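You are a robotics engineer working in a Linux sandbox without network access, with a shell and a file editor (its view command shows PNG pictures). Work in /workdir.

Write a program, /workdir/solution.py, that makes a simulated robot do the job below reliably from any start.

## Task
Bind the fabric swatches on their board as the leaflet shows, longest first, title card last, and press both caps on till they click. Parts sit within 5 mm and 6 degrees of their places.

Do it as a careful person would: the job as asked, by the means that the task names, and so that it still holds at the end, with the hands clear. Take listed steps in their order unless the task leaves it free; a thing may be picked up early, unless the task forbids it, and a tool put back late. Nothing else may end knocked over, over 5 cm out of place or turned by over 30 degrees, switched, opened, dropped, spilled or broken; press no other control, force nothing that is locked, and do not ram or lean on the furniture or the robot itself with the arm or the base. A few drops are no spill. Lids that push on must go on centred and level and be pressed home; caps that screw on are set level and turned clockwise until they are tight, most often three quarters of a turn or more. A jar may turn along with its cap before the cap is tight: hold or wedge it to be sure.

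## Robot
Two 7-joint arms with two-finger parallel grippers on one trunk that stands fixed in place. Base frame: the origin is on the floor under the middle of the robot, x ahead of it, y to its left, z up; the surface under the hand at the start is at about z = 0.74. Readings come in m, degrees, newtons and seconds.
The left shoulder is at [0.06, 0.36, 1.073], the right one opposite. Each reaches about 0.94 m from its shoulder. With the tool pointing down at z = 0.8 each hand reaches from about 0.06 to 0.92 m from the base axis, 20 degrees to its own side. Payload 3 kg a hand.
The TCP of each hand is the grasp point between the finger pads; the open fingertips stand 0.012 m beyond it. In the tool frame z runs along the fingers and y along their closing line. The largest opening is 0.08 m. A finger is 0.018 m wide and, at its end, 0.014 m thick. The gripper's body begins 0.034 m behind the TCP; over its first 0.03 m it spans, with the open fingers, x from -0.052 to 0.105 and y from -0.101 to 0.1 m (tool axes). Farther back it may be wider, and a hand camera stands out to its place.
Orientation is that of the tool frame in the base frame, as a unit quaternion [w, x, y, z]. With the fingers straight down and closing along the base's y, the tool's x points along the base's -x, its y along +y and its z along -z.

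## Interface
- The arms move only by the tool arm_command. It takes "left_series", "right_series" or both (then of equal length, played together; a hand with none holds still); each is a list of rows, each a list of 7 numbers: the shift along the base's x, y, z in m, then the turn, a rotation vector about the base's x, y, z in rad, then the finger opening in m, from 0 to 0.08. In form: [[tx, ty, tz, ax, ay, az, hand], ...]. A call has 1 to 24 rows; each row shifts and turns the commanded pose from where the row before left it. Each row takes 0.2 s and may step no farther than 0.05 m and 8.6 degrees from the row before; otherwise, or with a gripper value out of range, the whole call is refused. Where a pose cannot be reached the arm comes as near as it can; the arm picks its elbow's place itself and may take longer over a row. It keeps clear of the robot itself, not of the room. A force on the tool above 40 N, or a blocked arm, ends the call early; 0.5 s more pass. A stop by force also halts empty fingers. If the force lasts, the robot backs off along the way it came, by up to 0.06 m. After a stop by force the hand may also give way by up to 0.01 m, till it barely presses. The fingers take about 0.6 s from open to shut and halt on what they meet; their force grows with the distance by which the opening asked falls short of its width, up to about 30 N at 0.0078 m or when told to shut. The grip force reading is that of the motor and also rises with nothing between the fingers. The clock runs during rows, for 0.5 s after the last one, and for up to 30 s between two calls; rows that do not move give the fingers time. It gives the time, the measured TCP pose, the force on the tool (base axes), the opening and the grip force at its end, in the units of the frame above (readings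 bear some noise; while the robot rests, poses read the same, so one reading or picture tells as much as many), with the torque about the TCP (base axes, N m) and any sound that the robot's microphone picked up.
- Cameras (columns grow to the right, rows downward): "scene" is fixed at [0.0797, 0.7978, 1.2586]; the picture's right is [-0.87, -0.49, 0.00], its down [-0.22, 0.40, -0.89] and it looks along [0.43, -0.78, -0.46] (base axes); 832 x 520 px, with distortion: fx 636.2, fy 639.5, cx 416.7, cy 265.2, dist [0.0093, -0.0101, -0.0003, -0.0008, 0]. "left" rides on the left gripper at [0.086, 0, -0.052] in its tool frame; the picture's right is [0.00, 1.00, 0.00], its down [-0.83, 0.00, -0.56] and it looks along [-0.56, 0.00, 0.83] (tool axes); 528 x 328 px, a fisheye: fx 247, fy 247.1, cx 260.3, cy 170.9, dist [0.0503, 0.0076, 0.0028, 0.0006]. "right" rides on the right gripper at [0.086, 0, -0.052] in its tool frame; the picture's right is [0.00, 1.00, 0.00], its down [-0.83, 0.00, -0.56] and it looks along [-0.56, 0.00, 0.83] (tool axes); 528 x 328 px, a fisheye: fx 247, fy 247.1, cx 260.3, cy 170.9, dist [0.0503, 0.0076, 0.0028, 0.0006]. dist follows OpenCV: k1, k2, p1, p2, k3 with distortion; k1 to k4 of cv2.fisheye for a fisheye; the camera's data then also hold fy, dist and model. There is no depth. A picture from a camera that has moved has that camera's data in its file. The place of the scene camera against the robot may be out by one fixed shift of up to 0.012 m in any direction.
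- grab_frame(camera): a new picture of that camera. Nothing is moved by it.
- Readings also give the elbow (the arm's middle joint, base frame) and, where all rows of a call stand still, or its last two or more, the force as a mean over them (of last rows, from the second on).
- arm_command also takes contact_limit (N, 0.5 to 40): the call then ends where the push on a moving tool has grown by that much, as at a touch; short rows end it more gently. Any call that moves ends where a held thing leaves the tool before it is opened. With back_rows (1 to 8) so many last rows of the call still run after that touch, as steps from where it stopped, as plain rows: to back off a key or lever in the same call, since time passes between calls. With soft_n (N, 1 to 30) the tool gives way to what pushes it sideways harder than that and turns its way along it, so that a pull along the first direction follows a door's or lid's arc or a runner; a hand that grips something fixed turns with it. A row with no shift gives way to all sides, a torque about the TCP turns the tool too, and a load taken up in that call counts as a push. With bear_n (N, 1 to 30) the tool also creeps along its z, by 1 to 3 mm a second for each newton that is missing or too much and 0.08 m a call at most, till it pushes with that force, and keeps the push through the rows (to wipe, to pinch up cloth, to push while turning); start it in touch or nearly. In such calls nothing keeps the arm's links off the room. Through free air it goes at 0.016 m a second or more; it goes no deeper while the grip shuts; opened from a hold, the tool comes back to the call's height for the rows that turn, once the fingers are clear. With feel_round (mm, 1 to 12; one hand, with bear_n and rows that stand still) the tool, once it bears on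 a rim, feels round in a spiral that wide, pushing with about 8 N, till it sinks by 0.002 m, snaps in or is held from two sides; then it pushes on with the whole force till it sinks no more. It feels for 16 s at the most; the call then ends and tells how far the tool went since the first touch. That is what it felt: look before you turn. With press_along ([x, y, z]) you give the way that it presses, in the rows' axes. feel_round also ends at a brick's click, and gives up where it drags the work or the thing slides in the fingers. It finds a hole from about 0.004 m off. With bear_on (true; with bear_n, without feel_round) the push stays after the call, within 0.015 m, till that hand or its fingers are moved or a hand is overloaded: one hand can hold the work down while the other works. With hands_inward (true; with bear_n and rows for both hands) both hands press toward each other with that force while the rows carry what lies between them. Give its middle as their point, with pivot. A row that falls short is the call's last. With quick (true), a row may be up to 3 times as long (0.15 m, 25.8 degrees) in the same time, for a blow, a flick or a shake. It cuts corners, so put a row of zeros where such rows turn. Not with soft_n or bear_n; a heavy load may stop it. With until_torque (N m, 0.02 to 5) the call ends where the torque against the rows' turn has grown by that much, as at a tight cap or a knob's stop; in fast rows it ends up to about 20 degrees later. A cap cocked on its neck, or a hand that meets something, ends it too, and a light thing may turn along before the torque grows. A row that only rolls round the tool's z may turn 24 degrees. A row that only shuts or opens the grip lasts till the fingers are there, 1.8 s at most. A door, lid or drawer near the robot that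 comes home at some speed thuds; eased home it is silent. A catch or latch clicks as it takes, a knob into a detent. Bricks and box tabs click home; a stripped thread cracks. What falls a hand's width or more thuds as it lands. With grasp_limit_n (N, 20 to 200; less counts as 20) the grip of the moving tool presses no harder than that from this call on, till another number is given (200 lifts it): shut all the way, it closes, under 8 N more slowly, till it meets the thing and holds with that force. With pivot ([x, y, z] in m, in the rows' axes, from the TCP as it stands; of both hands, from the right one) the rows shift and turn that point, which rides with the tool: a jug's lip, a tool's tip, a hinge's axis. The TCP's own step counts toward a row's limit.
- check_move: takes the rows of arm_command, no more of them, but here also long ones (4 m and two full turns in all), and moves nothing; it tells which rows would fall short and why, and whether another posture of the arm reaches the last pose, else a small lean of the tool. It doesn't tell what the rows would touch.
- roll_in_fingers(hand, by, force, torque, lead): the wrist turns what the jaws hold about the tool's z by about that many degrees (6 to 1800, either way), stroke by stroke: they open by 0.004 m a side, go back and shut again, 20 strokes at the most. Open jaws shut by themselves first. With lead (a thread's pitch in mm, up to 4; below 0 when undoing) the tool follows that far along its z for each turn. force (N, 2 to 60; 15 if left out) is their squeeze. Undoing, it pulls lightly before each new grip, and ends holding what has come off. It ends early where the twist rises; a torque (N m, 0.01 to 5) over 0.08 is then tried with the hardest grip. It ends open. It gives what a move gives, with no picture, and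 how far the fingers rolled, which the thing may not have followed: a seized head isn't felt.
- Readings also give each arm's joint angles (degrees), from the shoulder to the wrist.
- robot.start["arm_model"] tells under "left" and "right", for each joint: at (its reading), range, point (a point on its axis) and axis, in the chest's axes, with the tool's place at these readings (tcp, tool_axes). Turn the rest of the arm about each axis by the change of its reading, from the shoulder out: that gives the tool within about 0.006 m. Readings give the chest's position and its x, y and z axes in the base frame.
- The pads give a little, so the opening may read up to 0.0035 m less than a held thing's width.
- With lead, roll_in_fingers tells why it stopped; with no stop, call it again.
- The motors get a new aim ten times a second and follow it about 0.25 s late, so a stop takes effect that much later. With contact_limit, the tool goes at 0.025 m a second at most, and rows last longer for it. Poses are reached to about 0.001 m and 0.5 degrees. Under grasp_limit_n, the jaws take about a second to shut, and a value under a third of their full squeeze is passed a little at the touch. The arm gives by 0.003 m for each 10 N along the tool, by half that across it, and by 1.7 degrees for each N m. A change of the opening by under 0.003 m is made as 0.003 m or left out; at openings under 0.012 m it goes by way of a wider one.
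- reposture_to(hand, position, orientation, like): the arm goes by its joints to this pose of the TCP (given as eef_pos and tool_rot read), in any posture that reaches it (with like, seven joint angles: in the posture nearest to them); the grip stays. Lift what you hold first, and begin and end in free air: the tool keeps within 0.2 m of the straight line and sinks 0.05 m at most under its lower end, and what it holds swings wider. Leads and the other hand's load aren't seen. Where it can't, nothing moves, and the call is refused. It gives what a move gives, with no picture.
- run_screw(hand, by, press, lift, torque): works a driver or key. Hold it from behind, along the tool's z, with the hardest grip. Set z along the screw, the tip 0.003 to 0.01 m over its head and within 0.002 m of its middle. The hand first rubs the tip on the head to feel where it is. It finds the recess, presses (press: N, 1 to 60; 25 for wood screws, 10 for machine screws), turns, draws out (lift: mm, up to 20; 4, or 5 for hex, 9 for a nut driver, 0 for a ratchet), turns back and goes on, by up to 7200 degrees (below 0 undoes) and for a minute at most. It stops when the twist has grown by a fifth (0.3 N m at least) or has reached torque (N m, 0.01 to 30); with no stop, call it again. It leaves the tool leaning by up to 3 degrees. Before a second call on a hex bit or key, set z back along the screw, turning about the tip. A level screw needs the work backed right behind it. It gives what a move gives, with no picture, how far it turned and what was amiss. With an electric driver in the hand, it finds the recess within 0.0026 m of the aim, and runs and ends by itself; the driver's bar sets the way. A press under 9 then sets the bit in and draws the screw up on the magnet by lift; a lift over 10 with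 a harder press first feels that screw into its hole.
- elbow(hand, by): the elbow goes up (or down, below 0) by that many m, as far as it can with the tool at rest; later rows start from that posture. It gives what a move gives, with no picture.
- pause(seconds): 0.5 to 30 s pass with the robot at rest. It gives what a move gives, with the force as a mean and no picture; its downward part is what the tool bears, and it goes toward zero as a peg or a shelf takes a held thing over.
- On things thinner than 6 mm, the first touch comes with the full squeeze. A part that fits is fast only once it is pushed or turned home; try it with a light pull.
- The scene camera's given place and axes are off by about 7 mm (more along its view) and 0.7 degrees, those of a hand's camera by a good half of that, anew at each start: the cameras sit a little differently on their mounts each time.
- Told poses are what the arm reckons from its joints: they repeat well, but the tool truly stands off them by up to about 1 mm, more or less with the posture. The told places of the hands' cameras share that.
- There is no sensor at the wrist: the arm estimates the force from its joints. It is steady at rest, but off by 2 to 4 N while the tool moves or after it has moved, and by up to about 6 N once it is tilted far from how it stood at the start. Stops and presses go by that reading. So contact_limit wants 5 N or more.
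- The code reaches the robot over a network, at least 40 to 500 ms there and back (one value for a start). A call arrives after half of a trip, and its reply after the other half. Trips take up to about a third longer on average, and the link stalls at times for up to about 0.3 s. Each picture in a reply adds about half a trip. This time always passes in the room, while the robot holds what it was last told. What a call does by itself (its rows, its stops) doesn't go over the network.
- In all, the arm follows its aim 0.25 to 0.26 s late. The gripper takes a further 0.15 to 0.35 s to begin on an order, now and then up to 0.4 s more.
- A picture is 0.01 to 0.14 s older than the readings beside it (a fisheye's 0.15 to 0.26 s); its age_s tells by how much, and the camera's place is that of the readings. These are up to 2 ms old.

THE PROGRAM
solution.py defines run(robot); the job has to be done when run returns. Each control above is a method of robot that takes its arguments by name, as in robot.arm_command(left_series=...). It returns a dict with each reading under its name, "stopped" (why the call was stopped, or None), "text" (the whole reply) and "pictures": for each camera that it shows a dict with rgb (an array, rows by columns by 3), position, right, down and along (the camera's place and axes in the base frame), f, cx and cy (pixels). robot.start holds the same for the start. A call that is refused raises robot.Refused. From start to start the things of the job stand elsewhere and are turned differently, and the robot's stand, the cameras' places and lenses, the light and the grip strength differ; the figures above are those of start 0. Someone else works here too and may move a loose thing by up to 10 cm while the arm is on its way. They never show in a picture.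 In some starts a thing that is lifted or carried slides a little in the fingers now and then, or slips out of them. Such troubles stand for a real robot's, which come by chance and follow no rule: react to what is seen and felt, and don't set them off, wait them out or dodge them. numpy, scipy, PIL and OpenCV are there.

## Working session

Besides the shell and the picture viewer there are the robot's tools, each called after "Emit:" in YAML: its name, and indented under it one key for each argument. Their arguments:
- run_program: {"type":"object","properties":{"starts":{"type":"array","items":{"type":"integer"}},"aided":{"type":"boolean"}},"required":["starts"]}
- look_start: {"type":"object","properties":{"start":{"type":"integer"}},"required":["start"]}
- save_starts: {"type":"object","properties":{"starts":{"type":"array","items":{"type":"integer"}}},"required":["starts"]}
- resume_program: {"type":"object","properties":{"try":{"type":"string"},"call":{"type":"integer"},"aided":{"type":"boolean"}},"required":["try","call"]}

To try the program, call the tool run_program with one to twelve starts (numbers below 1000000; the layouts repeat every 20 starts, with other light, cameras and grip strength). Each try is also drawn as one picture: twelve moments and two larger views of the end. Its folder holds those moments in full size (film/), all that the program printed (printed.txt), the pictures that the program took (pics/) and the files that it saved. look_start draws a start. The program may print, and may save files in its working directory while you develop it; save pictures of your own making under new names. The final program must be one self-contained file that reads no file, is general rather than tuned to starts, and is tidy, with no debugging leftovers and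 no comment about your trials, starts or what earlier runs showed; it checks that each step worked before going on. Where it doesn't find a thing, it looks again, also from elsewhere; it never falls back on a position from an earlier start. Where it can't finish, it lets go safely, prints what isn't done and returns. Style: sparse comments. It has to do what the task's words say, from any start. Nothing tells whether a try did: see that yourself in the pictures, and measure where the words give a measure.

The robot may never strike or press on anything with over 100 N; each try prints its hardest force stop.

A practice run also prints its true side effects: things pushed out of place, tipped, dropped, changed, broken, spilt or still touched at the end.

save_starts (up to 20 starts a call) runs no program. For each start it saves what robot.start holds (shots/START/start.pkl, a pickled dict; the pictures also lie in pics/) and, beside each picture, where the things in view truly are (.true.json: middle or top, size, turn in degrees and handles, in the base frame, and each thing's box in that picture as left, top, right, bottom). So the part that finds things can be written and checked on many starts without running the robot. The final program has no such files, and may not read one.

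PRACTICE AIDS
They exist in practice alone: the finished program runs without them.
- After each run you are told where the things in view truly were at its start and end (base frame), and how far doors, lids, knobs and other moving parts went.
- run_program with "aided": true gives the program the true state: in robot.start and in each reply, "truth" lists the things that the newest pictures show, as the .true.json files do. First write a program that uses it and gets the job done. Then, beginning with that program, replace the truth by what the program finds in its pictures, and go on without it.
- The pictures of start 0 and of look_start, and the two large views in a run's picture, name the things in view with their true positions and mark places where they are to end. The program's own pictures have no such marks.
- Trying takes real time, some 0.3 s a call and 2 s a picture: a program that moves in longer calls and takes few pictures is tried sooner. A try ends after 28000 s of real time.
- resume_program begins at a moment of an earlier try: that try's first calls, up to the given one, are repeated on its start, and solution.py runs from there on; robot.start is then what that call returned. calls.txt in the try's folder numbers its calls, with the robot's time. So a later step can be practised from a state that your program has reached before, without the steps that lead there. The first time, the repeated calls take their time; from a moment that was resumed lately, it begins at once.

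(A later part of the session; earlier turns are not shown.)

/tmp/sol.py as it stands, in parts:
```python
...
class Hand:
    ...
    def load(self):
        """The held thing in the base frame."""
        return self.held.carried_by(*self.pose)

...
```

```bash
cd /workdir && sed -n 290,560p dev/p7_job.py
```

```text
                    break
        best = best if best.support > 0.55 else last
        hand.held = best.held_by(*hand.pose)
        return view.without(best.corners(1.5 * MM)), np.linalg.norm(best.place - last.place) < 0.9 * MM

    def thread_card(self, hand):
        """Lowers the held card over the posts and lets go; it stays in the hand if that can't be done."""
        scene = self.scene
        self.regard_card(hand)
        for _ in range(6):
            if not hand.held or self.threading(hand, hand.held, scene.obstacles())[0] == np.inf:
                return
            hand.travel(*self.board_poses(hand.held)[0])
            view, _ = self.regard_card(hand)
            if not self.board_is_there(hand, view):
                continue
            for _ in range(3):
                tcp, axes = self.board_poses(hand.held)[1]
                there = hand.move(tcp + 3 * MM * UP, axes) and hand.held and hand.settle(tcp, axes)
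                view, steady = self.regard_card(hand)
                if steady or not there or not hand.held:
                    break
            z = self.threading(hand, hand.held, scene.obstacles())[1] if there and steady else None
            if not z or rim_match(view, scene.board, scene.bound) < -0.2:
                continue
            touched = not hand.move(at_height(hand.tcp, z), step=5 * MM, contact_limit=7)
            view, _ = self.regard_card(hand)
            if hand.held and hand.load.place[2] < POST_TOP + 1.5 * MM and rim_match(view, scene.board, scene.bound) > -0.2:
                if touched:
                    hand.move(hand.tcp + MM * UP)
                hand.set_grip(0.068)
            hand.rise(tcp[2] + 0.01)

    def board_is_there(self, hand, view):
        """Whether the loaded hand's picture shows the board where it was expected; it is sought if it doesn't show."""
        old = self.scene.board
        if not hand.held or self.scene.note_board(view):
            return bool(hand.held)
        if self.scene.board is old:
            self.seek_board(hand)
        return False

    def bind_card(self):
        scene, index = self.scene, self.scene.bound
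        for self.setbacks in range(TRIES):
            plan = self.plan_card()
            if not plan:
                self.seek_card(self.drag(scene.card))
            elif self.pick_card(*plan):
                hand = plan[0]
                self.thread_card(hand)
                self.put_down(hand)
                hand.grip, near = 0.068, hand.released.place
                views = (self.look_at(scene.board.place, CARRY - 0.01, slant, hand) for slant in (15, -10))
                if apart(near, scene.board.place) > 0.05 or not any(scene.note_card_home(view) for view in views):
                    self.seek_card(near)
            if scene.bound > index:
                return
        raise Stuck(f"card {index + 1} could not be put on the posts")

    # ------------------------------------------------------------ caps

    def seek_caps(self, near):
        scene, views = self.scene, self.views_around(near)
        while len(scene.caps) < 2 - scene.capped and (view := next(views, None)):
            scene.note_caps(view)
        if not scene.caps:
            raise Stuck("a cap was not found")

    def examine_cap(self, cap):
        """Looks at a cap from three places to see where and how it lies; None if it isn't there."""
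        scene, hand = self.scene, self.hands[int(cap.place[1] < 0)]
        views = [self.look_at(cap.place)]
        for aside in (1, -1):
            views.append(self.look_at(cap.place + hand.axes @ [0.02, 0.055 * aside, 0] * [1, 1, 0], hand=hand))
        scene.note_caps(views[0])
        cap = min(scene.caps, key=lambda other: apart(other.place, cap.place), default=None)
        if cap is None or not all(view.sees(cap.place) for view in views):
            return None
        scene.caps.remove(cap)
        cap = best_cap(views, fit_cap(views, cap).place)
        if cap.support < 0.5:
            return None
        scene.caps.append(cap)
        return cap

    def capping(self, hand, lean):
        """The cost and the tool axes of the best way to put a cap on the next post at that lean."""
        scene = self.scene
        around, tip = scene.obstacles(posts=[1 - scene.capped]), scene.board.tips[scene.capped]

        def judge(axes):
            tcp = at_height(tip, CAP_HOME - CAP_H / 2 + finger_depth(axes) + 1.6 * MM)
            cost = strain(hand.slack((tcp, axes), self.post_lookouts(hand, axes)[0]))
            return (cost + sum(penalty * (landing((tcp, axes), (0.014, opening), around) > 0)
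                               for opening, penalty in ((0.025, 20), (0.034, 2))) if cost < np.inf else cost), axes

        bearing = heading(tip - hand.shoulder)
        cost, axes = self.cheapest([(abs(roll - 30) / 300, posture(bearing + roll * hand.side, lean)) for roll in range(-30, 300, 10)], judge)
        return (cost, axes) if cost < 20 else (np.inf, None)

    def post_lookouts(self, hand, axes):
        """Poses from which a hand that holds a cap sees both posts from one side, the better one first."""
        tcp, _ = hand.lookout(self.scene.board.place, axes, CARRY - 5 * MM, 22 - lean_of(axes))
        return sorted(((tcp + aside * axes[:, 1] * [1, 1, 0], axes) for aside in (0.04, -0.04)), key=lambda pose: -min(hand.slack(pose), 0.04))

    def plan_cap(self, cap):
        """The hand, its pose and its opening for the cap; an overturned one is taken so that leaning the hand rights it."""
        around, dome = self.scene.obstacles(but=cap), cap.axes[:, 2]

        def judge(hand, axes, opening):
            tcp = cap.place + (finger_depth(axes) - CAP_H / 2 + 1.6 * MM) * UP
            cost = strain(hand.slack((tcp, axes), (at_height(tcp, CARRY), axes)))
            lift = max(0, landing((tcp, axes), (0.015, opening + 4 * MM), around) + GAP) if cost < np.inf else 1
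            return (cost + lift / MM, (hand, tcp + lift * UP - cap.place, axes, opening)) if lift < 4.5 * MM else (np.inf, None)

        ways = []
        for hand in self.hands:
            if dome[2] > 0.9:
                for lean in (5, 14, 23, 32, -5, -14):
                    cost = abs(lean - 5) / 25 + min(self.capping(hand, lean)[0], DETOUR)
                    ways += [(cost, hand, yaw, lean) for yaw in range(0, 360, 10)]
            elif dome[2] < -0.9:
                ways += [(0, hand, yaw, 40) for yaw in range(0, 360, 10)]
            else:
                ways += [(less / 10, hand, heading(dome), less - 26) for less in (0, 8, 16)]
                ways += [(less / 10, hand, heading(-dome), 47 - less) for less in (0, 8, 16)]
        return self.cheapest([(cost + tight + 0.5 - hand.side * cap.place[1]
                               + abs(hand.side * (hand.winding(posture(yaw, 0)) - heading(cap.place - hand.shoulder)) - 30) / 300,
                               hand, posture(yaw, lean), opening)
                              for cost, hand, yaw, lean in ways for tight, opening in ((0, 0.034), (1, 0.024))], judge)[1]

    def pick_cap(self, cap, hand, offset, axes, opening):
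        """Takes the cap, unless it has been moved."""
        self.make_room(hand)
        hand.grip = opening
        if not hand.travel(*hand.drawn_in(*hand.lookout(cap.place, axes, CARRY, 8))):
            return False
        views = [hand.look()]
        seen = fit_cap(views, cap)
        if seen.support < 0.45:
            return False
        tcp = seen.place + offset
        if not (hand.move(at_height(tcp, hand.tcp[2]), axes) and hand.move(tcp + 0.025 * UP, contact_limit=9)):
            return False
        views.append(hand.look())
        seen = fit_cap(views, seen)
        if seen.support < 0.45:
            return False
        base = TABLE + CAP_H / 2 if seen.place[2] < TABLE + CAP_H / 2 + 2.5 * MM else seen.place[2]
        if hand.lower(at_height(seen.place, base) + offset, axes) and hand.grasp(seen, 25):
            # The fingers have centred the cap sideways; its apparent height is set so that this picture agrees lengthwise.
            view = hand.look()
            gripped = fit_cap([view], seen)
            ray, ahead = gripped.place - view.place, turn(hand.winding(axes))[:, 0]
            shift = np.clip((seen.place - gripped.place) @ ahead, -1.5 * MM, 1.5 * MM)
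            hand.held = gripped.moved(gripped.place + ray * shift / min(ray @ ahead, -0.05)).held_by(*hand.pose)
            self.scene.caps.remove(cap)
        hand.rise()
        return hand.grip == 0

    def regard_cap(self, hand):
        """A new picture, by which the hold on the cap is updated; also tells whether the cap sat still."""
        view = hand.look()
        if not hand.held:
            return view, False
        last = hand.load
        best = max((fit_cap([view], last.moved(last.place - sunk * MM * UP)) for sunk in (0, 3, 6)), key=lambda cap: cap.support)
        place = view.hit(view.project(best.place), last.place[2])
        sight = (last.place - view.place) / np.linalg.norm(last.place - view.place)
        if best.support < 0.35 or np.linalg.norm(np.cross(place - last.place, sight)) < 1.1 * MM:
            return view, True
        away = (last.place - view.place) * [1, 1, 0]
        outward = (place - last.place) @ away / (away @ away)
        if outward * np.linalg.norm(away) < -1.3 * MM:
            place = place - outward * away + outward * (view.place[2] - last.place[2]) * UP
        hand.held = last.moved(place).held_by(*hand.pose)
        return view, False

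    def set_cap(self, hand):
        """Sets the held cap on the next post, presses it till it clicks and lets go; tells whether it is on."""
        scene, lean, misses = self.scene, lean_of(hand.axes), 0
        guesses = np.vstack([[0, 0, 0], 2 * MM * circle(6)[[0, 3, 1, 4, 2, 5]]])
        for attempt in range(10):
            axes = self.capping(hand, lean)[1]
            if not hand.held or axes is None or misses == len(guesses):
                break
            hand.travel(*hand.drawn_in(*self.post_lookouts(hand, axes)[(attempt - misses) // 2 % 2]))
            view, _ = self.regard_cap(hand)
            if not self.board_is_there(hand, view):
                continue
            aim = scene.board.tips[scene.capped] + (CAP_H / 2 + 3 * MM) * UP + turn(hand.winding(axes)) @ guesses[misses]
            for _ in range(3):
                tcp = aim - axes @ hand.held.place
                there = hand.move(tcp + 3 * MM * UP, axes) and hand.held and hand.settle(tcp, axes)
                view, steady = self.regard_cap(hand)
                if steady or not there or not hand.held:
                    break
            if not there or not steady or rim_match(view, scene.board, scene.bound) < -0.2:
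                continue
            hand.heard = ""
            hand.move(hand.tcp + (CAP_HOME + 4 * MM - aim[2]) * UP, step=3 * MM, contact_limit=7)
            if hand.held and hand.load.place[2] < CAP_HOME + 6.5 * MM:
                return self.press_cap(hand)
            misses += 1
        return False

    def press_cap(self, hand):
        scene = self.scene
        for force in (14, 22, 30):
            hand.move(hand.tcp - 0.014 * UP, step=3 * MM, contact_limit=force)
            clicked = "snap" in hand.heard or "click" in hand.heard
            if clicked or not hand.stopped or not hand.held:
                break
        hand.set_grip(0.025)
        post = scene.board.tips[scene.capped]
        view = self.look_at(post, slant=15, hand=hand)
        covered = shows_cap(view, post[None])[0] and not find_board(view, scene.bound, scene.capped)
        if covered and not clicked:
            print("A cap sits on its post and was pressed hard, but no click was heard.")
        return clicked or covered

    def fit_cap_on(self):
        scene = self.scene
        near = scene.board.place
        for self.setbacks in range(TRIES):
            self.seek_caps(near)
            choice = sorted(scene.caps, key=lambda cap: apart(cap.place, scene.board.place))
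            cap = self.examine_cap(choice[self.setbacks // 6 % len(choice)])
            if not cap:
                continue
            plan = self.plan_cap(cap)
            if not plan:
                near = self.drag(cap)
                scene.caps.remove(cap)
            elif self.pick_cap(cap, *plan):
                hand = plan[0]
                if cap.tilt < 20 and self.set_cap(hand):
                    scene.capped += 1
                    return
                self.put_down(hand)
                near = hand.released.place
        raise Stuck("a cap could not be put on its post")

    def finish(self, refusal):
        """Lays down what is still held and takes both hands out of the way."""
        for hand in sorted(self.hands, key=lambda hand: hand.held is None):
            try:
                self.put_down(hand)
                hand.park()
            except refusal as reason:
                print(f"The {hand.name} hand could not be parked: {reason}")


def run(robot):
    job = Job(robot)
    try:
        job.survey()
        while job.scene.bound < len(LENGTHS):
            job.bind_card()
        while job.scene.capped < 2:
            job.fit_cap_on()
        print("Done: all cards are bound and both caps are on.")
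    except (Stuck, robot.Refused) as trouble:
        print(f"Not done: {trouble}; {job.scene.bound} of 8 cards and {job.scene.capped} of 2 caps are on.")
    finally:
        job.finish(robot.Refused)
```

```bash
cd /workdir && cat dev/dbg.py dev/inject.py dev/rep.py dev/mk.sh dev/util.py /tmp/m1.py; ls runs | tail -20
```

```text
import pickle
def log(*a):
    print(*[np.round(x,4) if isinstance(x,(np.ndarray,float)) else x for x in a],file=open('log.txt','a'))
_play=Hand.play
def play(self,rows,**o):
    r=_play(self,rows,**o); L=self.reply; h=self.name
    snd=[l for l in L['text'].split('\n') if l.startswith('heard')]
    st=(L['stopped'] or '').split('): ')[-1][:45]
    log('  play',h[0],len(rows),o or '','->',L[h+'_eef_pos'],'hd %.0f ln %.0f'%(self.winding(self.axes),lean_of(self.axes)),'F',L[h+'_wrist_force'],'op',L[h+'_opening'],'t',L['t'],st and 'STOP '+st,snd or '',[l[:160] for l in L['text'].split('\n') if 'out of reach' in l] or '')
    return r
Hand.play=play
COUNT=[0]; TRUTH=[None]
def look(self,name=''):
    r=self.robot.grab_frame(camera=self.name); self._listen(r)
    d={k:v for k,v in self.reply.items() if k!='pictures'}
    d['pic']=r['pictures'][self.name]; d['cam']=self.name; d['truth']=TRUTH[0]=r.get('truth'); d['error']=self.camera.error.copy(); d['gain']=self.camera.gain.copy()
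    f='v%03d%s.pkl'%(COUNT[0],name); COUNT[0]+=1
    pickle.dump(d,open(f,'wb')); log('  look',f)
    v=View(d['pic'],self.camera,self.tcp,self.axes,self.opening); v.truth=d['truth']; v.name=f
    return v
Hand.look=look
def trace(cls,name,show=None):
    f=getattr(cls,name)
    def g(self,*a,**k):
        r=f(self,*a,**k)
        log(name.upper(),show(self,r,*a,**k) if show else r)
        return r
    setattr(cls,name,g)
def r1(x): return np.round(np.asarray(x,float),1).tolist()
def showheld(h):
    if not h: return None
    return 'pos %s lean %.1f roll %.1f yaw %.1f'%(r1(-h.place@h.axes*1000),lean_of(h.axes.T),np.degrees(h.axes[1,2]),np.degrees(h.axes[1,0]))
def showcard(c):
    s='at %s yaw %.0f pitch %.0f roll %.0f sup %.2f'%(r1(c.place*1000),c.yaw,elevation(c.axes[:,0]),elevation(c.axes[:,1]),c.support)
    for t in TRUTH[0] or []:
        if t['name'] in('fabric swatch','title card') and abs(t['size'][1]-c.length)<0.003:
            s+=' | err %s true tilt %d'%(r1((c.points([MARGIN-c.length/2,0,-THICK/2])-t['centre'])*1000),t['tilt'])
    return s
def showcap(c):
    if not c: return None
    s='at %s dome %.0f/%.0f sup %.2f'%(r1(c.place*1000),heading(c.axes[:,2]),c.tilt,c.support)
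    T=[t for t in TRUTH[0] or [] if 'cap' in t['name']]
    if T:
        t=min(T,key=lambda t:apart(t['centre'],c.place)); s+=' | err %s true tilt %d yaw %d'%(r1((c.place-t['centre'])*1000),t['tilt'],t['yaw'])
    return s
trace(Job,'calibrate',lambda s,r,h,v,a:(h.name,bool(r),np.round(np.degrees(h.camera.error[:3]),2).tolist(),r1(h.camera.error[3:]*1000)))
trace(Job,'plan_card',lambda s,r:'%d %s %s'%(s.scene.bound,r and '%s %s op %s'%(r[0].name,showheld(r[1]),r[2]),showcard(s.scene.card)))
trace(Job,'regard_card',lambda s,r,h:showheld(h.held))
trace(Job,'pick_card'); trace(Job,'thread_card',lambda s,r,h:'HELD' if h.held else ''); trace(Scene,'note_card_home')
trace(Job,'seek_card',lambda s,r,n:s.scene.bound<8 and showcard(s.scene.card)); trace(Job,'seek_board'); trace(Job,'drag')
_pd=Job.put_down
def put_down(self,hand):
    if hand.held: log('PUT_DOWN')
    return _pd(self,hand)
Job.put_down=put_down
_park=Hand.park
def park(self,straighten=False):
    if straighten: log('STRAIGHTEN',self.name)
    return _park(self,straighten)
Hand.park=park
_fb=find_board
def find_board(v,c,k=False,known=None):
    b=_fb(v,c,k,known); log('  board',b and (r1(b.place*1000),r1(b.yaw),r1(apart(*b.tips)*1000),r1(rim_match(v,b,c)))); return b
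trace(Job,'examine_cap',lambda s,r,c:showcap(r))
trace(Job,'plan_cap',lambda s,r,c:r and '%s hd %.0f lean %.0f op %s off %s'%(r[0].name,r[0].winding(r[2]),lean_of(r[2]),r[3],r1(r[1]*1000)))
trace(Job,'pick_cap')
trace(Job,'regard_cap',lambda s,r,h:h.held and r1(h.axes@h.held.place@turn(h.winding(h.axes))*1000))
trace(Job,'set_cap'); trace(Job,'press_cap')
_run=run
def run(robot):
    import traceback
    try: _run(robot)
    except Exception:
        log(traceback.format_exc()); raise


CHANCE=0.55
_rng=[None]; _doom={'at':None,'n':{}}
_grasp=Hand.grasp
def grasp(self,thing,force):
    r=_grasp(self,thing,force)
    if _rng[0] is None: _rng[0]=np.random.default_rng(int(abs(np.asarray(self.robot.start['pictures']['left']['rgb'],float).sum())))
    key=getattr(thing,'length','cap'); n=_doom['n'].get(key,0); _doom['at']=None
    if r and _rng[0].random()<(0.75 if key=='cap' else CHANCE) and n<(3 if key=='cap' else 1):
        _doom['n'][key]=n+1; _doom['at']=_rng[0].random(); _doom['calls']=0
    return r
Hand.grasp=grasp
_play2=Hand.play
def play2(self,rows,**o):
    if self.held and _doom['at'] is not None and not o:
        _doom['calls']+=1; u=_doom['at']
        if (_doom['calls']==1 and u<0.12) or (_doom['calls']==2 and u<0.92) or _doom['calls']==3:
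            k=int(len(rows)*(_rng[0].random()*0.6 if _doom['calls']==1 else _rng[0].random())); _doom['at']=None
            w=self.held.width+0.012
            if k>20: _play2(self,rows[:k-3]); rows=rows[k-3:]; k=3
            rows=[list(r) for r in rows[:k+3]]+self.still(2)
            for r in rows[k:]: r[6]=w
            log('INJECTED DROP'); h=self.held; self.held=None
            _play2(self,rows); self.stopped='left the tool'; self.held=h; self._lose()
            return False
    return _play2(self,rows,**o)
Hand.play=play2
import sys,glob,os,re
from collections import Counter
K={'PICK_CARD False':'pickF','HELD':'held','HOME False':'homeF','SEEK_CARD':'seekC','SEEK_BOARD':'seekB','PICK_CAP False':'capF','SET_CAP False':'setF','EXAMINE_CAP None':'exF','out of reach':'oor','STRAIGHTEN':'str','left the':'slip','INJECTED':'inj','PUT_DOWN':'put','DRAG':'drag','Traceback':'TRACE','passed its limit':'40N'}
for r in sorted(glob.glob(f'/workdir/runs/{sys.argv[1]}_start*'),key=lambda r:int(r.split('start')[1])):
    L=open(r+'/log.txt').read().split('\n') if os.path.exists(r+'/log.txt') else []
    P=open(r+'/printed.txt').read().strip().split('\n') if os.path.exists(r+'/printed.txt') else ['']
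    c=Counter(); caps=False
    for l in L:
        for k,v in K.items():
            if k in l: c[v]+=1
        caps|=l.startswith('EXAMINE_CAP')
        if "'contact_limit': 7}" in l and 'STOP' in l: c['capmiss' if caps else 'touch7']+=1
        if "'contact_limit': 9}" in l and 'STOP' in l: c['touch9']+=1
        if re.search(r"'contact_limit': (22|30)}",l): c['hard']+=1
    print(os.path.basename(r),' / '.join(P)[:110],' '.join(f'{k}={v}' for k,v in c.items()))
#!/bin/bash
# mk.sh extra files...: builds solution.py from the parts plus extras
cd /workdir/dev; cat p[0-9]_*.py "$@" > ../solution.py
import sys,glob,pickle,os,json,time
import numpy as np
sys.path.insert(0,'/workdir/dev')
from mont import mont
src=''.join(open(f).read() for f in sorted(glob.glob('/workdir/dev/p[0-9]_*.py')))
open('/tmp/sol.py','w').write(src)
sys.path.insert(0,'/tmp')
from sol import *
def loadview(f,cam):
    d=pickle.load(open(f,'rb')); h=d['cam']; q=d[h+'_tool_rot']
    v=View(d['pic'],cam,np.array(d[h+'_eef_pos']),Rotation.from_quat([q[1],q[2],q[3],q[0]]).as_matrix(),d[h+'_opening'])
    v.truth=d.get('truth'); v.name=f
    return v
def truth(s):
    seen={}
    for c in ['scene','left','right']:
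        for t in json.load(open(f'/workdir/shots/{s%20}/pics/000_{c}.true.json'))['things']:
            seen[(t['name'],tuple(t['centre']))]=t
    return list(seen.values())
def tcards(T):
    o=[]
    for t in T:
        if t['name'] in('fabric swatch','title card'):
            L=t['size'][1];y=t['yaw']+90
            o.append((L,np.array(t['centre'])+turn(y)[:,0]*(L/2-0.013),y))
    return o
SURV=[r for r in sorted(glob.glob('/workdir/runs/00[67]_start*')) if not r.endswith('start4')]
def lv(f):
    d=pickle.load(open(f,'rb')); c=Camera(); c.error=d['error']
    c.gain=d['gain'] if 'gain' in d else (np.exp(np.median(d['casts'],0)).astype(np.float32) if d['casts'] else np.ones(3,np.float32))
    v=loadview(f,c); v.data=d; return v
def zoom(v,centre,pts=(),half=40,k=6,gamma=0.7):
    c=np.round(v.project(np.array(centre))).astype(int)
    im=np.pad(v.rgb,((half,half),(half,half),(0,0)))[c[1]:c[1]+2*half,c[0]:c[0]+2*half]
    im=cv2.resize((255*(im/255)**gamma).astype(np.uint8),None,fx=k,fy=k,interpolation=cv2.INTER_CUBIC)
    for P,col in zip(pts,[(255,0,0),(0,255,0),(0,0,255)]):
        for q in (v.project(np.array(P))-c+half+0.5)*k-0.5: cv2.circle(im,tuple(np.round(q).astype(int)),1,col,-1)
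    return im
import sys; sys.path.insert(0,'/workdir/dev')
from util import *
fs=sys.argv[2:]
ims=[(255*(lv(f'/workdir/runs/{f}.pkl').rgb/255)**0.8).astype(np.uint8) for f in fs]
n=int(sys.argv[1]); mont(ims,n,{1:2,2:1.4,3:1}[n],'/tmp/m.png')
016_start15
016_start16
016_start17
016_start18
016_start19
016_start9
017_start1
017_start12
017_start15
017_start16
017_start19
017_start9
018_start0
018_start2
018_start5
018_start7
019_start0
019_start12
019_start2
019_start7
```

```bash
cd /workdir && sed -n 60,200p runs/019_start0/log.txt | cut -c1-220
```

```text
PICK_CARD True
  look v018.pkl
REGARD_CARD pos [-34.8, 0.8, 1.2] lean 20.2 roll -1.2 yaw 0.8
INJECTED DROP
  play r 14  -> [0.6019, -0.1552, 0.8398] hd -72 ln 20 F [-2.0, -0.5, 0.9] op 0.0675 t 75.5   
  look v019.pkl
REGARD_CARD None
THREAD_CARD 
  play r 16  -> [0.553, -0.1959, 0.8898] hd 7 ln 12 F [-2.0, 0.0, -0.1] op 0.0675 t 79.5   
  look v020.pkl
  board ([395.3, -130.3, 802.0], -179.5, 31.9, 0.8)
NOTE_CARD_HOME False
  play r 5  -> [0.5613, -0.1894, 0.8351] hd 7 ln 12 F [-0.7, 0.1, 1.6] op 0.0675 t 81.7   
  look v021.pkl
SEEK_CARD at [628.3, -191.0, 756.0] yaw -65 pitch 0 roll 0 sup 0.98 | err [-0.4, -1.6, -3.5] true tilt 6
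PLAN_CARD 0 right pos [-42.0, -0.0, 2.0] lean 20.0 roll 0.0 yaw -0.0 op 0.067 at [628.3, -191.0, 756.0] yaw -65 pitch 0 roll 0 sup 0.98 | err [-0.4, -1.6, -3.5] true tilt 6
  play r 17  -> [0.6108, -0.1535, 0.8303] hd -65 ln 20 F [-2.3, 1.2, 1.1] op 0.0675 t 86.2   
  look v022.pkl
  play r 3 {'contact_limit': 9} -> [0.6101, -0.154, 0.7857] hd -64 ln 20 F [-1.1, -0.6, 0.9] op 0.0675 t 89.6   
  look v023.pkl
  play r 7 {'contact_limit': 9} -> [0.6091, -0.1527, 0.7612] hd -65 ln 18 F [-2.4, 0.7, 1.8] op 0.0675 t 93.3   
  play r 4 {'grasp_limit_n': 20} -> [0.6091, -0.1527, 0.7612] hd -65 ln 18 F [-2.4, 0.6, 2.1] op 0.0555 t 95.3   
  play r 4  -> [0.6092, -0.1534, 0.8398] hd -65 ln 18 F [-1.5, 1.2, 0.0] op 0.0554 t 96.9   
PICK_CARD True
  look v024.pkl
REGARD_CARD pos [-42.7, 1.1, 2.1] lean 19.8 roll -0.5 yaw 0.8
  play r 21  -> [0.4708, -0.1279, 0.829] hd -177 ln 20 F [-0.9, -1.3, -1.4] op 0.0555 t 101.9   
  look v025.pkl
REGARD_CARD pos [-43.3, -0.4, 2.2] lean 19.9 roll -0.1 yaw 0.6
  board ([394.9, -130.4, 802.0], -177.2, 32.1, 0.8)
  play r 3  -> [0.4375, -0.1274, 0.8153] hd -177 ln 20 F [-1.3, -1.6, -0.6] op 0.0555 t 103.3   
  play r 1  -> [0.4381, -0.1286, 0.8119] hd -177 ln 20 F [-1.1, -0.7, 0.5] op 0.0555 t 104.1   
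  play r 1  -> [0.4384, -0.1277, 0.8118] hd -177 ln 20 F [-1.8, -1.2, -0.7] op 0.0555 t 104.9   
  play r 1  -> [0.4386, -0.1278, 0.813] hd -177 ln 20 F [-1.6, -1.8, -0.6] op 0.0555 t 105.7   
  play r 1  -> [0.4377, -0.1282, 0.8119] hd -177 ln 20 F [-1.8, -0.8, 0.6] op 0.0555 t 106.5   
  play r 1  -> [0.4379, -0.1281, 0.8122] hd -177 ln 20 F [-1.3, -1.3, 0.8] op 0.0555 t 107.3   
  look v026.pkl
REGARD_CARD pos [-43.0, -0.4, 2.0] lean 19.7 roll -0.3 yaw 0.7
  play r 11 {'contact_limit': 7} -> [0.4383, -0.1277, 0.7673] hd -177 ln 20 F [-2.4, -0.6, 0.0] op 0.0555 t 110.3   
  look v027.pkl
REGARD_CARD pos [-43.0, -0.3, 2.0] lean 20.1 roll -0.3 yaw 0.7
  play r 4  -> [0.4383, -0.1277, 0.7673] hd -177 ln 20 F [-2.1, -0.6, 0.3] op 0.0685 t 112.3   
  play r 3  -> [0.4383, -0.128, 0.8227] hd -177 ln 20 F [-1.2, -1.4, 0.8] op 0.0685 t 113.5   
THREAD_CARD 
  play r 7  -> [0.4294, -0.1283, 0.8295] hd -177 ln 20 F [-1.6, -0.8, 0.6] op 0.0685 t 115.5   
  look v028.pkl
  board ([395.5, -130.4, 802.0], -177.5, 32.5, 0.9)
NOTE_CARD_HOME True
PLAN_CARD 1 left pos [-35.0, 0.0, 2.0] lean 4.0 roll 0.0 yaw -0.0 op 0.072 at [574.7, 319.9, 756.0] yaw 18 pitch 0 roll 0 sup 0.00 | err [0.4, -0.7, 0.5] true tilt 0
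  play r 27  -> [0.5797, -0.4404, 0.9204] hd -35 ln 5 F [-0.6, -0.2, 0.6] op 0.0685 t 122.4   
  play l 9  -> [0.5416, 0.3086, 0.8301] hd 18 ln 4 F [1.8, -0.7, 0.9] op 0.072 t 124.8   
  look v029.pkl
  play l 3 {'contact_limit': 9} -> [0.5424, 0.309, 0.7856] hd 18 ln 4 F [3.0, -0.1, 1.4] op 0.072 t 128.3   
  look v030.pkl
  play l 7 {'contact_limit': 9} -> [0.5423, 0.3092, 0.7582] hd 18 ln 4 F [1.6, 2.2, 0.2] op 0.072 t 132.0   
  play l 4 {'grasp_limit_n': 20} -> [0.5423, 0.3092, 0.7582] hd 18 ln 4 F [1.6, 2.3, 0.2] op 0.0554 t 134.2   
  play l 4  -> [0.5417, 0.3093, 0.8398] hd 18 ln 4 F [2.9, -0.1, 0.7] op 0.0554 t 135.6   
PICK_CARD True
  look v031.pkl
REGARD_CARD pos [-34.6, 0.9, 1.5] lean 4.0 roll -1.4 yaw 0.5
  play l 27  -> [0.4631, -0.1276, 0.8287] hd 183 ln 4 F [2.5, 0.2, 0.5] op 0.0554 t 142.5   
  look v032.pkl
REGARD_CARD pos [-33.9, -1.1, 2.4] lean -0.9 roll -0.9 yaw -0.1
  board ([396.3, -130.4, 802.0], -177.3, 32.0, 0.8)
  play l 3  -> [0.43, -0.1283, 0.8156] hd 183 ln -1 F [2.9, -0.3, -0.3] op 0.0554 t 144.3   
  play l 1  -> [0.4297, -0.1271, 0.8123] hd 183 ln -1 F [3.4, 0.3, 2.5] op 0.0554 t 145.2   
  play l 1  -> [0.4301, -0.1279, 0.8126] hd 182 ln -1 F [2.9, -0.3, 0.6] op 0.0554 t 146.0   
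  look v033.pkl
REGARD_CARD pos [-34.0, -1.3, 2.7] lean -0.6 roll -0.8 yaw -0.1
  play l 10 {'contact_limit': 7} -> [0.43, -0.1278, 0.7698] hd 182 ln -1 F [3.7, -0.6, 0.1] op 0.0554 t 148.8   
  look v034.pkl
REGARD_CARD pos [-33.7, -1.3, 1.5] lean 0.6 roll -0.8 yaw 0.1
  play l 4  -> [0.43, -0.1278, 0.7699] hd 182 ln -1 F [3.6, -0.6, 0.1] op 0.0685 t 151.8   
  play l 3  -> [0.4298, -0.1271, 0.8227] hd 182 ln -1 F [2.7, 0.7, -0.1] op 0.0685 t 153.0   
THREAD_CARD 
  play l 7  -> [0.4596, -0.1281, 0.8304] hd 182 ln -1 F [3.5, 0.3, -0.3] op 0.0685 t 155.0   
  look v035.pkl
  board ([396.2, -130.4, 802.0], -177.1, 32.1, 0.7)
NOTE_CARD_HOME True
PLAN_CARD 2 None at [622.1, 134.3, 743.8] yaw 20 pitch 1 roll -4 sup 0.96 | err [1.5, -19.8, -12.3] true tilt 0
  play l 31  -> [0.5682, 0.1158, 0.8397] hd 0 ln 0 F [3.8, 0.0, -0.7] op 0.0 t 166.2   
  play l 4 {'contact_limit': 9} -> [0.5699, 0.1152, 0.7683] hd 0 ln 0 F [3.1, 0.5, 0.3] op 0.0 t 169.9   
  play l 12 {'contact_limit': 6} -> [0.5701, 0.1152, 0.768] hd 0 ln 0 F [3.1, 0.8, 0.9] op 0.0 t 171.1 STOP the force on the tool changed by as much as w  
  play l 21 {'bear_n': 6} -> [0.5702, 0.0149, 0.7519] hd 0 ln 0 F [0.9, 2.3, 6.2] op 0.0 t 175.9   
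  play l 4  -> [0.5697, 0.0152, 0.8375] hd 0 ln 0 F [2.4, -0.2, 0.3] op 0.0 t 177.3   
  play l 4  -> [0.5697, 0.0152, 0.8374] hd 0 ln 0 F [2.4, -0.2, 0.3] op 0.0701 t 179.3   
DRAG [0.6221 0.0343 0.7438]
  play l 10  -> [0.5632, 0.056, 0.89] hd -20 ln 20 F [2.8, -0.3, 1.6] op 0.0701 t 182.0   
  look v036.pkl
  board None
NOTE_CARD_HOME False
  play l 7  -> [0.558, 0.1113, 0.8354] hd -15 ln 12 F [2.6, -0.7, 1.4] op 0.0701 t 184.6   
  look v037.pkl
SEEK_CARD at [627.4, 98.0, 752.1] yaw 18 pitch -2 roll 15 sup 0.80 | err [0.8, -0.4, 0.5] true tilt 18
PLAN_CARD 2 None at [627.4, 98.0, 752.1] yaw 18 pitch -2 roll 15 sup 0.80 | err [0.8, -0.4, 0.5] true tilt 18
  play l 7  -> [0.5739, 0.0814, 0.8396] hd 0 ln 0 F [1.2, -0.3, -0.3] op 0.0221 t 189.7   
  play l 3 {'contact_limit': 9} -> [0.5741, 0.0812, 0.7809] hd 0 ln 0 F [2.8, 0.8, 1.3] op 0.0 t 193.0   
  play l 11 {'contact_limit': 6} -> [0.5746, 0.0799, 0.7675] hd 0 ln 0 F [3.4, 1.2, 0.7] op 0.0 t 195.7 STOP the force on the tool changed by as much as w  
  play l 11 {'bear_n': 6} -> [0.5746, 0.0316, 0.7675] hd 0 ln 0 F [3.9, 2.8, 4.0] op 0.0 t 198.5   
  play l 4  -> [0.5738, 0.0307, 0.838] hd 0 ln 0 F [2.0, -0.9, -0.6] op 0.0 t 199.9   
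  play l 4  -> [0.5736, 0.0306, 0.8379] hd 0 ln 0 F [1.9, -0.8, -0.5] op 0.0701 t 201.9   
DRAG [0.6274 0.048  0.7521]
  play l 8  -> [0.5684, 0.0688, 0.8896] hd -19 ln 20 F [2.3, -1.4, 0.3] op 0.0701 t 204.1   
  look v038.pkl
  board None
NOTE_CARD_HOME False
  play l 5  -> [0.5594, 0.0655, 0.8356] hd -19 ln 12 F [1.9, -0.8, 2.2] op 0.0701 t 206.6   
  look v039.pkl
SEEK_CARD at [628.5, 48.0, 752.5] yaw 18 pitch -2 roll 16 sup 0.87 | err [0.9, -1.4, 2.0] true tilt 17
PLAN_CARD 2 None at [628.5, 48.0, 752.5] yaw 18 pitch -2 roll 16 sup 0.87 | err [0.9, -1.4, 2.0] true tilt 17
  play l 39  -> [0.5733, 0.0296, 0.8397] hd 220 ln 0 F [2.3, 1.5, -0.3] op 0.0 t 218.6   
  play l 3 {'contact_limit': 9} -> [0.5754, 0.0316, 0.7827] hd 220 ln 0 F [2.8, 0.2, 1.8] op 0.0 t 221.8   
  play l 12 {'contact_limit': 6} -> [0.576, 0.0308, 0.7681] hd 220 ln 0 F [2.0, 0.6, 1.9] op 0.0 t 224.5 STOP the force on the tool changed by as much as w  
  play l 7 {'bear_n': 6} -> [0.5762, 0.0001, 0.7616] hd 220 ln -0 F [3.9, 2.0, 3.0] op 0.0 t 226.5   
  play l 4  -> [0.5754, 0.0004, 0.8379] hd 220 ln 0 F [3.0, -0.6, 0.7] op 0.0 t 228.1   
  play l 4  -> [0.5754, 0.0005, 0.8377] hd 220 ln 0 F [2.9, -0.6, 0.7] op 0.0696 t 230.3   
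DRAG [0.6285 0.018  0.7525]
  play l 40  -> [0.5686, 0.0399, 0.8905] hd -21 ln 20 F [2.5, 0.7, -0.1] op 0.0696 t 239.5   
  look v040.pkl
  board None
NOTE_CARD_HOME False
  play l 5  -> [0.5611, 0.0599, 0.8352] hd -20 ln 12 F [2.2, -0.2, 2.1] op 0.0696 t 241.8   
  look v041.pkl
SEEK_CARD at [630.2, 39.8, 750.2] yaw 17 pitch -2 roll 11 sup 0.83 | err [0.5, -0.5, 1.0] true tilt 14
PLAN_CARD 2 left pos [-68.4, 1.8, 11.3] lean 27.0 roll -0.0 yaw 0.0 op 0.062 at [630.2, 39.8, 750.2] yaw 17 pitch -2 roll 11 sup 0.83 | err [0.5, -0.5, 1.0] true tilt 14
  play l 11  -> [0.5653, 0.0191, 0.8299] hd 17 ln 24 F [1.5, -0.7, 1.0] op 0.0637 t 247.3   
  look v042.pkl
  play l 3 {'contact_limit': 9} -> [0.5651, 0.0182, 0.7938] hd 17 ln 23 F [1.3, -0.3, 0.8] op 0.0637 t 250.4   
  look v043.pkl
  play l 7 {'contact_limit': 9} -> [0.5666, 0.0183, 0.7676] hd 17 ln 22 F [1.0, -0.3, 2.3] op 0.0637 t 253.8   
  play l 4 {'grasp_limit_n': 20} -> [0.5665, 0.0183, 0.7675] hd 18 ln 22 F [0.8, 0.3, 1.8] op 0.0 t 257.4   
  play l 4  -> [0.5665, 0.0183, 0.7675] hd 18 ln 22 F [0.8, 0.3, 1.8] op 0.0619 t 259.4   
  play l 4  -> [0.5664, 0.0188, 0.8401] hd 17 ln 22 F [1.3, -0.9, 1.5] op 0.0619 t 260.8   
  play l 10  -> [0.5709, 0.0606, 0.8903] hd -19 ln 20 F [2.8, -0.5, 0.6] op 0.0619 t 263.4   
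  look v044.pkl
  board None
NOTE_CARD_HOME False
  play l 5  -> [0.5619, 0.0591, 0.8347] hd -20 ln 12 F [1.3, 0.1, 1.6] op 0.0619 t 266.0   
  look v045.pkl
SEEK_CARD at [630.2, 39.9, 750.7] yaw 18 pitch -2 roll 12 sup 0.82 | err [0.6, -0.5, 1.2] true tilt 14
PICK_CARD False
```

```bash
cd /workdir && cat > /tmp/tr.py <<'E'
import sys,pickle,numpy as np
run=sys.argv[1]
for n in range(int(sys.argv[2]),int(sys.argv[3])+1):
    d=pickle.load(open(f'/workdir/runs/{run}/v{n:03d}.pkl','rb'))
    print(n,d['cam'],d['t'],[(t['name'][:10],round(t['size'][1],3),np.round(t['centre'],3).tolist(),t['yaw'],t['tilt']) for t in d['truth'] if any(k in t['name'] for k in sys.argv[4:])])
E
python /tmp/tr.py 019_start0 28 37 rest ; python /tmp/tr.py 019_start0 29 36 swatch; python /tmp/m1.py 2 019_start0/v029 019_start0/v030 019_start0/v031 019_start0/v036
```

```text
28 right 115.5 [('card rest', 0.11, [0.528, 0.259, 0.745], -72.0, 0), ('card rest', 0.11, [0.677, -0.22, 0.745], -84.0, 0)]
29 left 124.8 [('card rest', 0.11, [0.528, 0.259, 0.745], -72.0, 0), ('card rest', 0.11, [0.677, -0.22, 0.745], -84.0, 0)]
30 left 128.3 [('card rest', 0.11, [0.528, 0.259, 0.745], -72.0, 0), ('card rest', 0.11, [0.677, -0.22, 0.745], -84.0, 0)]
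31 left 135.6 [('card rest', 0.11, [0.528, 0.259, 0.745], -72.0, 0), ('card rest', 0.11, [0.677, -0.22, 0.745], -84.0, 0)]
32 left 142.5 [('card rest', 0.11, [0.677, -0.22, 0.745], -84.0, 0), ('card rest', 0.11, [0.528, 0.259, 0.745], -72.0, 0)]
33 left 146.0 [('card rest', 0.11, [0.677, -0.22, 0.745], -84.0, 0), ('card rest', 0.11, [0.528, 0.259, 0.745], -72.0, 0)]
34 left 148.8 [('card rest', 0.11, [0.677, -0.22, 0.745], -84.0, 0), ('card rest', 0.11, [0.528, 0.259, 0.745], -72.0, 0)]
35 left 155.0 [('card rest', 0.11, [0.677, -0.22, 0.745], -84.0, 0), ('card rest', 0.11, [0.528, 0.259, 0.745], -72.0, 0)]
36 left 182.0 [('card rest', 0.11, [0.529, 0.229, 0.745], -72.0, 0), ('card rest', 0.11, [0.677, -0.22, 0.745], -84.0, 0)]
37 left 184.6 [('card rest', 0.11, [0.529, 0.229, 0.745], -72.0, 0), ('card rest', 0.11, [0.677, -0.22, 0.745], -84.0, 0)]
29 left 124.8 [('swatch boa', 0.195, [0.463, -0.126, 0.771], 93.0, 0), ('fabric swa', 0.168, [0.467, -0.126, 0.754], 93.0, 0), ('fabric swa', 0.153, [0.514, 0.301, 0.753], -72.0, 0), ('fabric swa', 0.138, [0.568, 0.135, 0.753], -72.0, 0), ('fabric swa', 0.123, [0.69, -0.35, 0.753], -84.0, 0), ('fabric swa', 0.108, [0.487, 0.383, 0.753], -72.0, 0), ('fabric swa', 0.093, [0.664, -0.09, 0.753], -84.0, 0), ('fabric swa', 0.078, [0.541, 0.218, 0.753], -72.0, 0), ('swatch lea', 0.193, [0.869, 0.092, 0.873], -91.0, 0)]
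30 left 128.3 [('swatch boa', 0.195, [0.463, -0.126, 0.771], 93.0, 0), ('fabric swa', 0.168, [0.467, -0.126, 0.754], 93.0, 0), ('fabric swa', 0.153, [0.514, 0.301, 0.753], -72.0, 0), ('fabric swa', 0.138, [0.568, 0.135, 0.753], -72.0, 0), ('fabric swa', 0.123, [0.69, -0.35, 0.753], -84.0, 0), ('fabric swa', 0.108, [0.487, 0.383, 0.753], -72.0, 0), ('fabric swa', 0.093, [0.664, -0.09, 0.753], -84.0, 0), ('fabric swa', 0.078, [0.541, 0.218, 0.753], -72.0, 0), ('swatch lea', 0.193, [0.869, 0.092, 0.873], -91.0, 0)]
31 left 135.6 [('swatch boa', 0.195, [0.463, -0.126, 0.771], 93.0, 0), ('fabric swa', 0.168, [0.467, -0.126, 0.754], 93.0, 0), ('fabric swa', 0.153, [0.514, 0.3, 0.836], -72.0, 1), ('fabric swa', 0.138, [0.568, 0.135, 0.753], -72.0, 0), ('fabric swa', 0.123, [0.69, -0.35, 0.753], -84.0, 0), ('fabric swa', 0.108, [0.487, 0.383, 0.753], -72.0, 0), ('fabric swa', 0.093, [0.664, -0.09, 0.753], -84.0, 0), ('fabric swa', 0.078, [0.541, 0.218, 0.753], -72.0, 0), ('swatch lea', 0.193, [0.869, 0.092, 0.873], -91.0, 0)]
32 left 142.5 [('swatch boa', 0.195, [0.463, -0.126, 0.771], 93.0, 0), ('fabric swa', 0.168, [0.467, -0.126, 0.754], 93.0, 0), ('fabric swa', 0.153, [0.492, -0.127, 0.822], 92.0, 4), ('fabric swa', 0.138, [0.568, 0.135, 0.753], -72.0, 0), ('fabric swa', 0.123, [0.69, -0.35, 0.753], -84.0, 0), ('fabric swa', 0.108, [0.487, 0.383, 0.753], -72.0, 0), ('fabric swa', 0.093, [0.664, -0.09, 0.753], -84.0, 0), ('fabric swa', 0.078, [0.541, 0.218, 0.753], -72.0, 0)]
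33 left 146.0 [('swatch boa', 0.195, [0.463, -0.126, 0.771], 93.0, 0), ('fabric swa', 0.168, [0.467, -0.126, 0.754], 93.0, 0), ('fabric swa', 0.153, [0.46, -0.127, 0.809], 92.0, 1), ('fabric swa', 0.138, [0.568, 0.135, 0.753], -72.0, 0), ('fabric swa', 0.123, [0.69, -0.35, 0.753], -84.0, 0), ('fabric swa', 0.108, [0.487, 0.383, 0.753], -72.0, 0), ('fabric swa', 0.093, [0.664, -0.09, 0.753], -84.0, 0), ('fabric swa', 0.078, [0.541, 0.218, 0.753], -72.0, 0)]
34 left 148.8 [('swatch boa', 0.195, [0.464, -0.126, 0.771], 93.0, 0), ('fabric swa', 0.168, [0.467, -0.126, 0.754], 93.0, 0), ('fabric swa', 0.153, [0.46, -0.127, 0.766], 92.0, 1), ('fabric swa', 0.138, [0.568, 0.135, 0.753], -72.0, 0), ('fabric swa', 0.123, [0.69, -0.35, 0.753], -84.0, 0), ('fabric swa', 0.108, [0.487, 0.383, 0.753], -72.0, 0), ('fabric swa', 0.093, [0.664, -0.09, 0.753], -84.0, 0), ('fabric swa', 0.078, [0.541, 0.218, 0.753], -72.0, 0)]
35 left 155.0 [('swatch boa', 0.195, [0.464, -0.126, 0.771], 93.0, 0), ('fabric swa', 0.168, [0.467, -0.126, 0.754], 93.0, 0), ('fabric swa', 0.153, [0.46, -0.127, 0.759], 92.0, 0), ('fabric swa', 0.138, [0.568, 0.135, 0.753], -72.0, 0), ('fabric swa', 0.123, [0.69, -0.35, 0.753], -84.0, 0), ('fabric swa', 0.108, [0.487, 0.383, 0.753], -72.0, 0), ('fabric swa', 0.093, [0.664, -0.09, 0.753], -84.0, 0), ('fabric swa', 0.078, [0.541, 0.218, 0.753], -72.0, 0)]
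36 left 182.0 [('swatch boa', 0.195, [0.464, -0.126, 0.771], 93.0, 0), ('fabric swa', 0.168, [0.467, -0.126, 0.754], 93.0, 0), ('fabric swa', 0.153, [0.46, -0.127, 0.759], 92.0, 0), ('fabric swa', 0.138, [0.573, 0.082, 0.751], -72.0, 18), ('fabric swa', 0.123, [0.69, -0.35, 0.753], -84.0, 0), ('fabric swa', 0.108, [0.49, 0.353, 0.753], -72.0, 0), ('fabric swa', 0.093, [0.664, -0.09, 0.753], -84.0, 0), ('fabric swa', 0.078, [0.542, 0.188, 0.753], -72.0, 0), ('swatch lea', 0.193, [0.869, 0.092, 0.873], -91.0, 0)]
```

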